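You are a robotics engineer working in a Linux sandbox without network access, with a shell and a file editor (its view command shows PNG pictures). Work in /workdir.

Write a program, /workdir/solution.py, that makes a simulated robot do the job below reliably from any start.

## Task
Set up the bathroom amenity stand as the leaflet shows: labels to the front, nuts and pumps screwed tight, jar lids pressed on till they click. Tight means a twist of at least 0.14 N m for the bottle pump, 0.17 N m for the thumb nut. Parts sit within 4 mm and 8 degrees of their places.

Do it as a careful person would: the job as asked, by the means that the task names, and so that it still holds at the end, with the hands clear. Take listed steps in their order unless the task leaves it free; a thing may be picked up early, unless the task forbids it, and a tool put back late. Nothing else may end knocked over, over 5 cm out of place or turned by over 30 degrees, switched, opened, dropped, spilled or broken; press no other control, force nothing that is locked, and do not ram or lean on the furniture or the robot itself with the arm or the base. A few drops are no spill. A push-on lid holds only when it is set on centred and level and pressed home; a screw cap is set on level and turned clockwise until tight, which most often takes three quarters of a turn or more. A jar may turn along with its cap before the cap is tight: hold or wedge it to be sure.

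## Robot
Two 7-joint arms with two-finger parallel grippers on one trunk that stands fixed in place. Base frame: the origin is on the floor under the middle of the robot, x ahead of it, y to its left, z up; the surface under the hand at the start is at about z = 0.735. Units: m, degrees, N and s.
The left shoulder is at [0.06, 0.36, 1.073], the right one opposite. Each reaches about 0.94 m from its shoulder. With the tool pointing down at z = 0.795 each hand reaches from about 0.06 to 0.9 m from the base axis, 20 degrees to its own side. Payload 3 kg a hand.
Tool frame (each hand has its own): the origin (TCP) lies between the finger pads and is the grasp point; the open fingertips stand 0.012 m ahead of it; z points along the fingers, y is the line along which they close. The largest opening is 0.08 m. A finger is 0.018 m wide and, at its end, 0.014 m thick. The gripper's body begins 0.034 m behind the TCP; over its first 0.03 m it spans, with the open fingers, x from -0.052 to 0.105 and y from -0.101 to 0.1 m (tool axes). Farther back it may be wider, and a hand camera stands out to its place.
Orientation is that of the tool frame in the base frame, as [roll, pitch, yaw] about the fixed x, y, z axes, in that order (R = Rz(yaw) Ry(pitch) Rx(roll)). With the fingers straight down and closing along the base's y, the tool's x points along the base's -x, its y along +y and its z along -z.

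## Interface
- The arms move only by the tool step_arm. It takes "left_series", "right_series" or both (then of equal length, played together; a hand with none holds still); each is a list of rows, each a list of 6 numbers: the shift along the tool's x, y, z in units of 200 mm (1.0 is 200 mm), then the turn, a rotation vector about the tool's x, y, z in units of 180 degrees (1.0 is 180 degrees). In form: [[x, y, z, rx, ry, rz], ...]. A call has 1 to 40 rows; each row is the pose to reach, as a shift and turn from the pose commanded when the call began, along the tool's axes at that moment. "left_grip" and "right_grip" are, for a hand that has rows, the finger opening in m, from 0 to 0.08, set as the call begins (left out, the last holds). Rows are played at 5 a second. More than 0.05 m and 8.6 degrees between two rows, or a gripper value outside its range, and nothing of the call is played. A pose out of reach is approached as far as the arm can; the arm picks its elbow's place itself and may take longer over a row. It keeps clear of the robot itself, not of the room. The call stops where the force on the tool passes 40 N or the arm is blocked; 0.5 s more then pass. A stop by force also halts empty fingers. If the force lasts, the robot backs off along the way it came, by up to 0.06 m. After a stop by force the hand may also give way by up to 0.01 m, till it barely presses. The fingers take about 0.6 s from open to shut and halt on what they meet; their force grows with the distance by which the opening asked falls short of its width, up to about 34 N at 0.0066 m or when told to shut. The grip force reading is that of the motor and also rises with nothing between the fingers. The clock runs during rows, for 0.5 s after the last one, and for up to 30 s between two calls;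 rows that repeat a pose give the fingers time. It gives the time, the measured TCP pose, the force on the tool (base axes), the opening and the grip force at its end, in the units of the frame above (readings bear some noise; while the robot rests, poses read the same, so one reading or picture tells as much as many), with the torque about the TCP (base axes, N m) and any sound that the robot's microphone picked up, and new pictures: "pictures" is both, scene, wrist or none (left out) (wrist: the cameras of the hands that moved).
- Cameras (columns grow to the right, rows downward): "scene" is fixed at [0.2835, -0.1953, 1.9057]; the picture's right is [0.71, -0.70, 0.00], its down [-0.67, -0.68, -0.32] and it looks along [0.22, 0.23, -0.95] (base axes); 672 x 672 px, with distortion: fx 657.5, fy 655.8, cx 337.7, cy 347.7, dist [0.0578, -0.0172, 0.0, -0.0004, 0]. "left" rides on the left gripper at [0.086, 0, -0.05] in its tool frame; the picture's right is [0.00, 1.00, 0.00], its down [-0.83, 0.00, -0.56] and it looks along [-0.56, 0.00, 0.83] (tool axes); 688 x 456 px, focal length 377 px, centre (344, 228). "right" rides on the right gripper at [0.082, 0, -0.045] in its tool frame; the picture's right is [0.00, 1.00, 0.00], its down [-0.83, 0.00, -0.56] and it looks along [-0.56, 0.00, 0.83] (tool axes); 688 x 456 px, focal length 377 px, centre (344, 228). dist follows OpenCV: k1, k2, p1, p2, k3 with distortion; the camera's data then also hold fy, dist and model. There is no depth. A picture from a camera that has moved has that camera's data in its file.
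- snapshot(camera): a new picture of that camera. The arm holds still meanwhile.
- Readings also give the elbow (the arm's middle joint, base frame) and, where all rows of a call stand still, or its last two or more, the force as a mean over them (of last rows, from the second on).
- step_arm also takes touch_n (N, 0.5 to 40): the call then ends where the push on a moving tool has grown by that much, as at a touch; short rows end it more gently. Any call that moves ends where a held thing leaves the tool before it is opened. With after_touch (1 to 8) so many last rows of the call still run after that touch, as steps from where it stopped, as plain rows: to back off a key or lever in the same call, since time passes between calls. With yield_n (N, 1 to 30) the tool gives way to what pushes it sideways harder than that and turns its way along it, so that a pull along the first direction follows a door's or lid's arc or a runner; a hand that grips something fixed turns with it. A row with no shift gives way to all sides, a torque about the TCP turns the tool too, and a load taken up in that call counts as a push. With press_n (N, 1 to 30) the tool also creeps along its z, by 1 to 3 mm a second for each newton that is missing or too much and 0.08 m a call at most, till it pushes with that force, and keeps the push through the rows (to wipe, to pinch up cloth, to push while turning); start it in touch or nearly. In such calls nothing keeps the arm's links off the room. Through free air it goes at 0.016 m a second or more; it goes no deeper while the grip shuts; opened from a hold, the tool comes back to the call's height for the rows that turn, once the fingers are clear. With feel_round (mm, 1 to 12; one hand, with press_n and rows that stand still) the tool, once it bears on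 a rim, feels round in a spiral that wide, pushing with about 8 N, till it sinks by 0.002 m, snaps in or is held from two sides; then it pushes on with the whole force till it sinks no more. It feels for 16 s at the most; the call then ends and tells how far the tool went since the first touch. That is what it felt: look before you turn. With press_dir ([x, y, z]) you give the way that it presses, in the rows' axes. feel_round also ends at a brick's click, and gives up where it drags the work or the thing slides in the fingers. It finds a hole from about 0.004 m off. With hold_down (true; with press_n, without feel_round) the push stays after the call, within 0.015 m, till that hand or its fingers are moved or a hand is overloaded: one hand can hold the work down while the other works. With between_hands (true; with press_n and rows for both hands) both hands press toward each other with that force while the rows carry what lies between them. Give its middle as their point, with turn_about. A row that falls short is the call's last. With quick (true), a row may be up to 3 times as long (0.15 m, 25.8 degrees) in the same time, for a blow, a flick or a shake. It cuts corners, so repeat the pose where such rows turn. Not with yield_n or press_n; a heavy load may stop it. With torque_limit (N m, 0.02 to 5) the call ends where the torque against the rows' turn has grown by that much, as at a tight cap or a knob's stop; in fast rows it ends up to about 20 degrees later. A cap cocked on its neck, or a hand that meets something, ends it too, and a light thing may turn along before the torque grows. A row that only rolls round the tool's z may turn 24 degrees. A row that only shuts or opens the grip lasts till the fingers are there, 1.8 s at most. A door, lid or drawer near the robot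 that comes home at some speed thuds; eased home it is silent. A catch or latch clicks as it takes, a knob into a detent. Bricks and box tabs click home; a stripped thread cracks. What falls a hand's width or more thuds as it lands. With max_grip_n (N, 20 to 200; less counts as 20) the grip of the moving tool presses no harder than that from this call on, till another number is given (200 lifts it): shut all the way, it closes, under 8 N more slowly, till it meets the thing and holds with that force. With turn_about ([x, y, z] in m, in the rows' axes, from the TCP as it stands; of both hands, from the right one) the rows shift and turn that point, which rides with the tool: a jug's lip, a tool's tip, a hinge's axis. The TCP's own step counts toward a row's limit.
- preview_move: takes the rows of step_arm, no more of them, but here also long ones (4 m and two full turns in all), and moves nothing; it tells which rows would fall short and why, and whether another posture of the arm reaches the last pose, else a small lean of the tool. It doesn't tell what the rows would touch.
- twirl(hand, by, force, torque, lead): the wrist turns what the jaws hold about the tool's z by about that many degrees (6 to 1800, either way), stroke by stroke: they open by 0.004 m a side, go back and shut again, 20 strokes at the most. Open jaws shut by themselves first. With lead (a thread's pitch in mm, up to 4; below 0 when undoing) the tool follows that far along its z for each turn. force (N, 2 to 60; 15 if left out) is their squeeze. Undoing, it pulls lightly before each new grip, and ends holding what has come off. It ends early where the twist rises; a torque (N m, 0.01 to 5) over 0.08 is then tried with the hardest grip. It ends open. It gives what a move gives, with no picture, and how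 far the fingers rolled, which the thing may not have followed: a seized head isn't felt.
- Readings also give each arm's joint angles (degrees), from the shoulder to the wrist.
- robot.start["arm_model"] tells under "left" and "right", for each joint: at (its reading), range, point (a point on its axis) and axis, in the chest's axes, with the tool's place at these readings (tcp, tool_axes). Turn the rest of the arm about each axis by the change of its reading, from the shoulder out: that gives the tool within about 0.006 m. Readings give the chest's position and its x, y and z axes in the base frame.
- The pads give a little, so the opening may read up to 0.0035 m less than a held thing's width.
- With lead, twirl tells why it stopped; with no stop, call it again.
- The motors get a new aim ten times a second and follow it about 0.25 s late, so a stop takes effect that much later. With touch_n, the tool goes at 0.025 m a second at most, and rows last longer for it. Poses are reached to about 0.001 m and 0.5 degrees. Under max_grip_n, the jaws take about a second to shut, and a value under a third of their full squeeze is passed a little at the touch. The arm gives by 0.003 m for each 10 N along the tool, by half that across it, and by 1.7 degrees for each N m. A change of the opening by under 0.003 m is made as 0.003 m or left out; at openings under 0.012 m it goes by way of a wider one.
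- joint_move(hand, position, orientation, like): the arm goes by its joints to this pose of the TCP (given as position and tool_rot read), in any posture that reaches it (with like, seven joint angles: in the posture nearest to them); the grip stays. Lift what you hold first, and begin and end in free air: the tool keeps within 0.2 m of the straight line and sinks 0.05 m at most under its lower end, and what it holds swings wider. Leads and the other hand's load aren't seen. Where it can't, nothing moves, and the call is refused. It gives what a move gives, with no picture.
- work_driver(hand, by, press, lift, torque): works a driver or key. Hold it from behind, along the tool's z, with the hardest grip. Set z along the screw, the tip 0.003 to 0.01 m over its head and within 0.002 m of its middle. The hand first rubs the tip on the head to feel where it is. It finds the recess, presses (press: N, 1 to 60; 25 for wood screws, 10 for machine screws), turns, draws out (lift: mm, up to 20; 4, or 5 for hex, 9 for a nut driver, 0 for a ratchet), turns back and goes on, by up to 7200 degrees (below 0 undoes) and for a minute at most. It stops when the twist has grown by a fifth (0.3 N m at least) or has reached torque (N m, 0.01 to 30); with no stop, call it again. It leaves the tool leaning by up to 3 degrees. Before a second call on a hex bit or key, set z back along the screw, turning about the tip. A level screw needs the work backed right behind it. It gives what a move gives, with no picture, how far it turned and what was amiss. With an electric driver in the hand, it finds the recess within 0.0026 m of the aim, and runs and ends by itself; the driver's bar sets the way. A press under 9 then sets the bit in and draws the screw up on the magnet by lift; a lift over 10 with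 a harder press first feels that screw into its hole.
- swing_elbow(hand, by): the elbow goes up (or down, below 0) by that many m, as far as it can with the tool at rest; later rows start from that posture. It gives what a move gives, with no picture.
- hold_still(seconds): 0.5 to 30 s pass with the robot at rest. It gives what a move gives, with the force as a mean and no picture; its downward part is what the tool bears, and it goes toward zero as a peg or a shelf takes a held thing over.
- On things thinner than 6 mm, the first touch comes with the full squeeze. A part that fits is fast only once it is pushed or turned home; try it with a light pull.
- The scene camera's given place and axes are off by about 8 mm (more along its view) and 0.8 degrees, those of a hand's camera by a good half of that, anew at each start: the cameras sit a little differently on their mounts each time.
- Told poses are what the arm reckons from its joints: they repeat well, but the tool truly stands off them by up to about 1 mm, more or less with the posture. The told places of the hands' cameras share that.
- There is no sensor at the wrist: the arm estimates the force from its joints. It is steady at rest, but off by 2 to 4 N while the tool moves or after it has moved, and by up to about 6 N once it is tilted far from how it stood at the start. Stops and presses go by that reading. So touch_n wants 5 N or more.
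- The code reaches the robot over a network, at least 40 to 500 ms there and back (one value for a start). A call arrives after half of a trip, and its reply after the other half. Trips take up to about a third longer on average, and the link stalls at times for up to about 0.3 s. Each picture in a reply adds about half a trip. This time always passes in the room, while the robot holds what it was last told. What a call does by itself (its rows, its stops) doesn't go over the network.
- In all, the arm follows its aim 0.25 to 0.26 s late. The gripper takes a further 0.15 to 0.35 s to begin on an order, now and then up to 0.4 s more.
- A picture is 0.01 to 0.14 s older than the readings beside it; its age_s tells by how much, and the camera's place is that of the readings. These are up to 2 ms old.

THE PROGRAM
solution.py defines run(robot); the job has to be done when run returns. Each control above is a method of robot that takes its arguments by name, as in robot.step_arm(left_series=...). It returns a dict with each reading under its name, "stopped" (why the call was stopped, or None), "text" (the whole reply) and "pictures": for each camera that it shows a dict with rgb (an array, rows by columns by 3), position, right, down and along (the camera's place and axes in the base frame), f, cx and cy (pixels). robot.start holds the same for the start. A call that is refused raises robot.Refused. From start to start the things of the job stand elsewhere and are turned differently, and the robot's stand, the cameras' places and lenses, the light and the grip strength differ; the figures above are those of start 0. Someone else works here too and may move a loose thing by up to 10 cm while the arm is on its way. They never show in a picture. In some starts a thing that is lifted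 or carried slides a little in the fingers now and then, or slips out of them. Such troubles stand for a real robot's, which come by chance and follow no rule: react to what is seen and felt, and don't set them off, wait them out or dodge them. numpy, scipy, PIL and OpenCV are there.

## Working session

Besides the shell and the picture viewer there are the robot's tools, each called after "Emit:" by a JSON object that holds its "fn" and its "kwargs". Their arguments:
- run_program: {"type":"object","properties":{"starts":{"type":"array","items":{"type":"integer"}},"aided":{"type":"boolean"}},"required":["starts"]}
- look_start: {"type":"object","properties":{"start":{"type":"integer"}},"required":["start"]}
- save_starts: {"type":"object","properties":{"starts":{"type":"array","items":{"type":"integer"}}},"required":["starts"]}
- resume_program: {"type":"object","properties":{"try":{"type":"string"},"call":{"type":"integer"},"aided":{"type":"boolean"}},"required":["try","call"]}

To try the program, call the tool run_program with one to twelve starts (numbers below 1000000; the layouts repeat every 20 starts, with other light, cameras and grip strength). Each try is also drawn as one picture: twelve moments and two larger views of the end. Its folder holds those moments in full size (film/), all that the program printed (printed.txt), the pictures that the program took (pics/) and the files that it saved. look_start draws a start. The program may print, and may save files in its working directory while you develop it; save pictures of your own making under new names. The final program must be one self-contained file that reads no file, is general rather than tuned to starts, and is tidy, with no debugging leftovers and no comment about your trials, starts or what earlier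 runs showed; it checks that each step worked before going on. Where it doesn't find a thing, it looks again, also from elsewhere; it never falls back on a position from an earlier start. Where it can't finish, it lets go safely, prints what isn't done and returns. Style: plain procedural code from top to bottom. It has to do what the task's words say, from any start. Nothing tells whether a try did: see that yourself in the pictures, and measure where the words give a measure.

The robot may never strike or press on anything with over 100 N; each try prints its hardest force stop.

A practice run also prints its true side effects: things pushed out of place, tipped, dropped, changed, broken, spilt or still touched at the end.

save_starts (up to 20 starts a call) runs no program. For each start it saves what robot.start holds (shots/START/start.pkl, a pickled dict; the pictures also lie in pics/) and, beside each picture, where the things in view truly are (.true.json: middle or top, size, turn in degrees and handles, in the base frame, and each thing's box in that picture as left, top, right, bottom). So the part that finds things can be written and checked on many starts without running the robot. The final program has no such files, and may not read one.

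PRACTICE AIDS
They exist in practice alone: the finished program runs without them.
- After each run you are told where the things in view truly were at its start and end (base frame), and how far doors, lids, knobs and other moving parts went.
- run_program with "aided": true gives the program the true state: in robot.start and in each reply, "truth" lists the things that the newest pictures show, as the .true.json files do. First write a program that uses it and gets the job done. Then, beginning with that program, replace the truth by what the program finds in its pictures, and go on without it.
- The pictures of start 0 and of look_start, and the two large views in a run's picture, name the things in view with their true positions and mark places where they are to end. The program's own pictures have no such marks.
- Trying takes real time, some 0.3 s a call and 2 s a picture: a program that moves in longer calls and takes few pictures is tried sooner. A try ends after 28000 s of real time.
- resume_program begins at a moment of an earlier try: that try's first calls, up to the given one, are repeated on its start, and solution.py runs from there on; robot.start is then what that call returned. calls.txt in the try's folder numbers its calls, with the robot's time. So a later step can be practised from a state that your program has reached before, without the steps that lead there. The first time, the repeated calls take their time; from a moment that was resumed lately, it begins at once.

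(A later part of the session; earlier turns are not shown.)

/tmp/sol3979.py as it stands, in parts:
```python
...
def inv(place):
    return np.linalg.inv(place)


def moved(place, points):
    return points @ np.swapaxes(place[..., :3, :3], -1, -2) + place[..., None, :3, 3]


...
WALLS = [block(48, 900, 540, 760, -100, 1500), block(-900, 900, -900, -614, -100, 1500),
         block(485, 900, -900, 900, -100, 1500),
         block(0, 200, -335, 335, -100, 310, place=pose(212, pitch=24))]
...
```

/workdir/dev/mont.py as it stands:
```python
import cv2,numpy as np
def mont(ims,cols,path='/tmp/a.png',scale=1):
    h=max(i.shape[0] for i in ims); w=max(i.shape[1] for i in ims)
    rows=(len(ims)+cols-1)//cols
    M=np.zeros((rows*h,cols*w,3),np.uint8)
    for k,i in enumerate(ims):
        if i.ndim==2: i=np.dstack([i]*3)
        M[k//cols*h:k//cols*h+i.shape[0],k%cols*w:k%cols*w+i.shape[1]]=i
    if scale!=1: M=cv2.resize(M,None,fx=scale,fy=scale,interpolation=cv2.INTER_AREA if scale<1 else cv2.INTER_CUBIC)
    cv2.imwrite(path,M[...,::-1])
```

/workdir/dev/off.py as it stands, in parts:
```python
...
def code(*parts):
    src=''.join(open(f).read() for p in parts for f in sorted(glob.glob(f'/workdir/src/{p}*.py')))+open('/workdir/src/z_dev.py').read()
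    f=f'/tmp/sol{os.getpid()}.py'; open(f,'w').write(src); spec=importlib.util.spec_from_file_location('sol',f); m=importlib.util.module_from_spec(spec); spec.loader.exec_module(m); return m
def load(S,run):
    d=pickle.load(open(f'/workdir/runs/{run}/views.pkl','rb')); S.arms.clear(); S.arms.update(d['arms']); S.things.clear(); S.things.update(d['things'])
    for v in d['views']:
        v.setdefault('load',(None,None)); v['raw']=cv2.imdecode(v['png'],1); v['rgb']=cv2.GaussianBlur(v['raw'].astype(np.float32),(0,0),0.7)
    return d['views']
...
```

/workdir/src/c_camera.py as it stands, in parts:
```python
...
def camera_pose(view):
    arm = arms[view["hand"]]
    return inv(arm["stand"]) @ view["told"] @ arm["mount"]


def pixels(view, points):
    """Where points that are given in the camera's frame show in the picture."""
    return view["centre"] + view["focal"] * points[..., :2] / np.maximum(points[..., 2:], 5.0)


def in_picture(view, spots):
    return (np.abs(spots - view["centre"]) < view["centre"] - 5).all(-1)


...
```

```bash
cd /workdir/runs; f(){ grep "ELBOW\|REFUSED" $1/log.txt | sed 's/\.\( \|\]\)/\1/g; s/  */ /g' | cut -c7-230 | head -$2; }; f 011_start121 17; echo; f 011_start101 13; grep -h "calibrated\|leaflet\|height" 011_*/log.txt | cut -c1-120
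```

```text
0 l [27 35 11 90 -8 55 38] -> [27 35 11 90 -8 55 38] model 34 dz 0.001 dt 1.1 [ 0.1 -0 -0.2 0 -0 -0 ] ['left hand out of reach, approached as far as the arm can: row 1']
0 l [ 8 39 27 87 -20 58 -62] -> [ 16 37 17 88 -12 57 -66] model -73 dz 0.006 dt 1.3 [-0.1 -0.1 0.2 0.1 0 -0.1] ['left hand out of reach, approached as far as the arm can: row 1']
0 l [ 21 47 23 76 -38 48 -124] -> [ 28 45 13 77 -29 46 -128] model -136 dz 0.005 dt 1.3 [-0.4 0.5 -0 -0.1 -0.1 0.1] ['left hand out of reach, approached as far as the arm can: row 1']
0 l [ 31 54 19 63 -30 49 -145] -> [ 40 52 4 64 -14 46 -151] model -154 dz 0.006 dt 1.4 [-0.1 0.1 0.2 -0.1 0 0 ] ['left hand out of reach, approached as far as the arm can: row 1']
0 l [ 50 57 -24 66 22 62 25] -> [ 46 55 -17 66 16 61 28] model 35 dz 0.005 dt 1.2 [-0.2 0.2 -0.1 0 -0.1 -0 ] ['left hand out of reach, approached as far as the arm can: row 1']
0 l [ 55 1 -23 135 0 44 33] -> [ 55 1 -23 135 0 44 33] model 33 dz 0.0 dt 1.1 [-0.2 -0.3 -0 0 -0 -0 ] ['left hand out of reach, approached as far as the arm can: row 1']
0 l [ 46 -12 -39 147 -11 43 -25] -> [ 46 -12 -39 147 -11 43 -25] model -33 dz 0.0 dt 1.2 [-0.2 0.1 -0.1 -0 -0 0 ] ['left hand out of reach, approached as far as the arm can: row 1']
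0 l [ 36 50 -37 68 28 71 60] -> [ 23 45 -16 69 12 68 68] model 73 dz 0.014 dt 1.6 [-0.4 0 0.5 -0 -0.1 -0 ] ['left hand out of reach, approached as far as the arm can: row 1']
0 l [ 43 50 -10 61 -8 60 60] -> [ 43 50 -10 61 -8 60 60] model 62 dz 0.0 dt 1.1 [0 0 0 0.1 0.1 0 ] ['left hand out of reach, approached as far as the arm can: row 1']
0 l [ 24 -34 -23 150 -14 62 12] -> [ 15 -32 -14 150 -8 62 7] model 0 dz 0.005 dt 1.2 [-0.4 0.3 -0.2 0 0.1 -0 ] ['left hand out of reach, approached as far as the arm can: row 1']
0 r [-13 20 15 114 -8 46 -91] -> [-13 20 15 114 -8 46 -91] model 96 dz 0.0 dt 1.1 [ 0 -0.1 -0 -0 -0 0.1] ['right hand out of reach, approached as far as the arm can: row 1']
0 r [ -10 38 25 88 -18 57 -139] -> [ -0 36 12 89 -8 56 -144] model 149 dz 0.006 dt 1.4 [-0.1 0.3 -0.1 0 0 0.1] ['right hand out of reach, approached as far as the arm can: row 1']
0 r [ 4 41 21 82 -16 60 -170] -> [ 4 41 21 82 -16 60 -170] model 178 dz 0.0 dt 1.1 [-0.1 0.3 -0.2 -0 -0 0.1] ['right hand out of reach, approached as far as the arm can: row 1']
0 r [ 29 34 -14 104 10 44 9] -> [ 29 34 -14 104 10 44 9] model -16 dz 0.0 dt 1.0 [-0 -0 -0.1 0 0 0 ] ['right hand out of reach, approached as far as the arm can: row 1']
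0 r [ 19 -12 -25 148 -7 42 20] -> [ 19 -12 -25 148 -7 42 20] model -14 dz 0.0 dt 1.1 [-0.1 0 -0.1 0 -0 -0 ] ['right hand out of reach, approached as far as the arm can: row 1']
0 r [ 12 -1 -43 137 -1 44 -51] -> [ 12 -1 -43 137 -1 44 -51] model 52 dz 0.0 dt 1.1 [-0.1 0.2 -0 0 0 -0 ] ['right hand out of reach, approached as far as the arm can: row 1']
0 r [ -7 53 -28 58 23 74 -72] -> [-12 52 -20 58 16 73 -70] model 63 dz 0.004 dt 1.3 [ 0.3 -0.1 -0.3 -0.1 0.2 -0 ] ['right hand out of reach, approached as far as the arm can: row 1']

1 l [28 36 12 89 -8 56 42] -> [36 35 1 89 -0 56 37] model 37 dz 0.002 dt 1.7 [ 0 -0.1 0.1 0.1 -0 0 ] 
1 l [ 28 56 16 55 -14 71 -58] -> [ 36 55 2 55 -1 70 -63] model -64 dz 0.002 dt 1.7 [-0.4 0.1 -0.5 0.1 -0.1 -0.1] 
1 l [ 26 45 15 78 -24 40 -149] -> [ 38 44 -1 79 -8 38 -157] model -158 dz 0.004 dt 1.8 [ 0.2 0.1 -0.1 -0 0.1 0 ] 
1 l [ 52 58 -28 65 26 63 24] -> [35 54 0 66 0 60 35] model 35 dz 0.011 dt 1.9 [-0.2 -0.5 -0.5 0 0 0 ] 
1 l [ 22 -10 -14 147 -3 43 -30] -> [ 9 -9 -2 147 -0 43 -33] model -33 dz 0.0 dt 1.8 [ 0.1 0.2 -0.1 0.1 0.1 -0 ] 
1 l [ 5 53 15 54 -12 74 -63] -> [ 12 52 1 54 -1 73 -67] model -68 dz 0.003 dt 1.8 [ 0.1 0 -0 0 -0 -0 ] 
1 l [ 46 52 -17 59 -1 60 57] -> [ 40 51 -7 59 -11 61 61] model 62 dz 0.002 dt 1.6 [ 0.5 -0.3 0.4 -0 -0 0 ] 
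1 l [ 21 -33 -20 151 -13 62 11] -> [ 2 -32 -2 151 -1 61 1] model 1 dz 0.005 dt 1.7 [-0 0.1 -0.2 -0 0 0 ] 
1 r [-14 21 16 113 -8 47 -94] -> [ -1 21 1 113 -0 47 -99] model 99 dz 0.002 dt 1.7 [ 0.1 -0.1 -0 0.1 -0 0.1] 
1 r [ -2 37 13 88 -9 56 -146] -> [ 7 36 2 88 -1 56 -151] model 152 dz 0.001 dt 1.6 [-0.1 -0.3 0.3 0.1 -0 0.1] 
1 r [ 10 39 12 84 -9 58 -176] -> [ 16 38 4 84 -3 58 -179] model 181 dz 0.002 dt 1.6 [-0 -0.5 -0.2 0.1 0.1 0.1] 
1 r [ 44 38 -32 103 26 47 0] -> [ 20 33 -5 104 3 44 14] model -16 dz 0.014 dt 1.9 [ 0.3 -0.4 -0.1 -0.1 -0.1 0 ] 
1 r [ 9 -11 -15 148 -4 43 18] -> [ -5 -11 -0 148 -0 43 15] model -15 dz 0.001 dt 1.8 [-0.2 -0.3 0.1 0 0.1 -0 ] 
calibrated left [ 685.97 -170.85  735.23   -0.06    0.07   -0.  ] [5.4  0.1  1.31 0.32 0.14 0.33] 0.194
height -0.234
calibrated right [ 685.19 -171.23  735.     -0.06    0.14   -0.13] [  0.53   2.99 -10.11  -0.09  -0.15   0.06] 0.175
height 0.291
leaflet 0.365 [228.  70.   0.   0.  30.   0.]
calibrated left [585.21 -70.53 735.08  -0.     0.03   0.05] [-1.46 -0.05  8.25  0.05  0.16  0.04] 0.192
height -0.276
calibrated right [584.52 -69.76 735.    -0.02   0.07   0.18] [ 3.39 -1.23  4.13  0.32 -0.11  0.06] 0.141
height -0.405
leaflet 0.338 [236.    10.     0.     2.09  29.95  -7.82]
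calibrated left [ 685.14 -170.54  735.06   -0.06    0.01    0.02] [-4.79 -0.99  4.83  0.19 -0.42 -0.34] 0.222
height -0.573
calibrated right [ 685.6  -169.17  735.     -0.1    -0.05    0.13] [-1.76  0.16  6.19  0.34 -0.37  0.2 ] 0.173
height 0.281
leaflet 0.37 [228.  70.   0.   0.  30.   0.]
calibrated left [586.35 -71.15 735.09  -0.09  -0.09  -0.1 ] [ 0.02  1.17  3.38 -0.1  -0.02  0.38] 0.193
height 0.144
calibrated right [585.9  -70.82 735.    -0.06  -0.16   0.1 ] [-0.43 -0.99 -7.97 -0.14 -0.03  0.07] 0.172
height 0.891
calibrated right [585.9  -70.81 735.89  -0.06  -0.16   0.1 ] [-0.41 -0.49 -8.71 -0.14 -0.03  0.07] 0.168
leaflet 0.3 None
```

```bash
cd /workdir/dev; cat > t_leaf.py <<'EOF'
from off import *
S=code('a','b','c','d'); 
ims=[]
for r in ('011_start134','010_start105'):
    V=load(S,r)[:23]; W0=S.WALLS[3]
    sc=[]
    for v in V[1:]:
        P=np.array([[240,y,20.] for y in range(-200,201,40)]); sp=S.pixels(v,S.moved(S.inv(S.camera_pose(v)),P)); sc.append(S.in_picture(v,sp).sum())
    print(sc)
    for i in np.argsort(sc)[::-1][:3]: ims.append(V[1+i]['raw'])
im=np.vstack([np.hstack([cv2.resize(i,None,fx=.62,fy=.62) for i in ims[k:k+3]]) for k in (0,3)]); cv2.imwrite('/tmp/a.png',im[...,::-1])
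EOF
python3 t_leaf.py
```

```text
[np.int64(11), np.int64(0), np.int64(9), np.int64(0), np.int64(0), np.int64(11), np.int64(1), np.int64(0), np.int64(11), np.int64(6), np.int64(8), np.int64(10), np.int64(10), np.int64(0), np.int64(0), np.int64(0), np.int64(3), np.int64(0), np.int64(7), np.int64(9), np.int64(2), np.int64(6)]
[np.int64(5), np.int64(11), np.int64(4), np.int64(0), np.int64(0), np.int64(6), np.int64(1), np.int64(0), np.int64(11), np.int64(6), np.int64(9), np.int64(0), np.int64(0), np.int64(6), np.int64(11), np.int64(8), np.int64(3), np.int64(0), np.int64(2), np.int64(9), np.int64(11), np.int64(9)]
```

View /tmp/a.png

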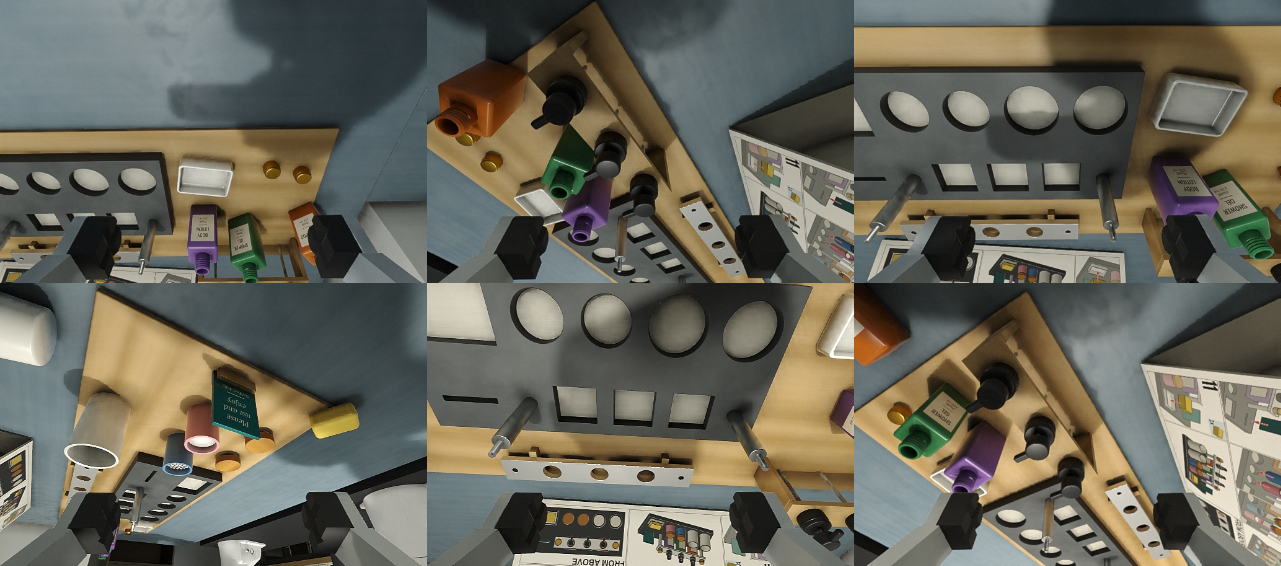

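```bash
cd /workdir; ls src dev; wc -l src/*.py; cat src/dev.sh build.sh src/build.sh 2>/dev/null
```

```text
dev:
allplan.sh
base0.py
base1.py
cal0.py
cal14.pkl
fake.py
mont.py
names.py
off.py
ortho.py
shape0.py
side.py
t_cal.py
t_cal2.py
t_det.py
t_flow.py
t_leaf.py
t_plan.py
t_post.py
t_shape.py
t_why.py
t_world.py
world0.pkl
world1.pkl
world10.pkl
world11.pkl
world13.pkl
world15.pkl
world16.pkl
world17.pkl
world19.pkl
world2.pkl
world3.pkl
world5.pkl
world6.pkl
world7.pkl
world8.pkl

src:
a_shapes.py
b_arm.py
build.sh
c_camera.py
d_vision.py
dev.sh
e_plan.py
f_parts.py
g_hands.py
h_main.py
y_exp.py
z_dev.py
  268 src/a_shapes.py
  259 src/b_arm.py
  267 src/c_camera.py
  355 src/d_vision.py
  169 src/e_plan.py
  143 src/f_parts.py
  252 src/g_hands.py
   74 src/h_main.py
   25 src/y_exp.py
   59 src/z_dev.py
 1871 total
#!/bin/bash
cd /workdir/src; ./build.sh [a-h]_*.py; python3 -m pyflakes ../solution.py 2>/dev/null
#!/bin/bash
# usage: build.sh part...   (dev build)   |  build.sh final
cd /workdir/src
if [ "$1" = final ]; then cat [a-h]_*.py | grep -v '# DEV$' > ../solution.py
else cat "$@" z_dev.py > ../solution.py; fi
python3 -m py_compile ../solution.py && wc -l ../solution.py
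```

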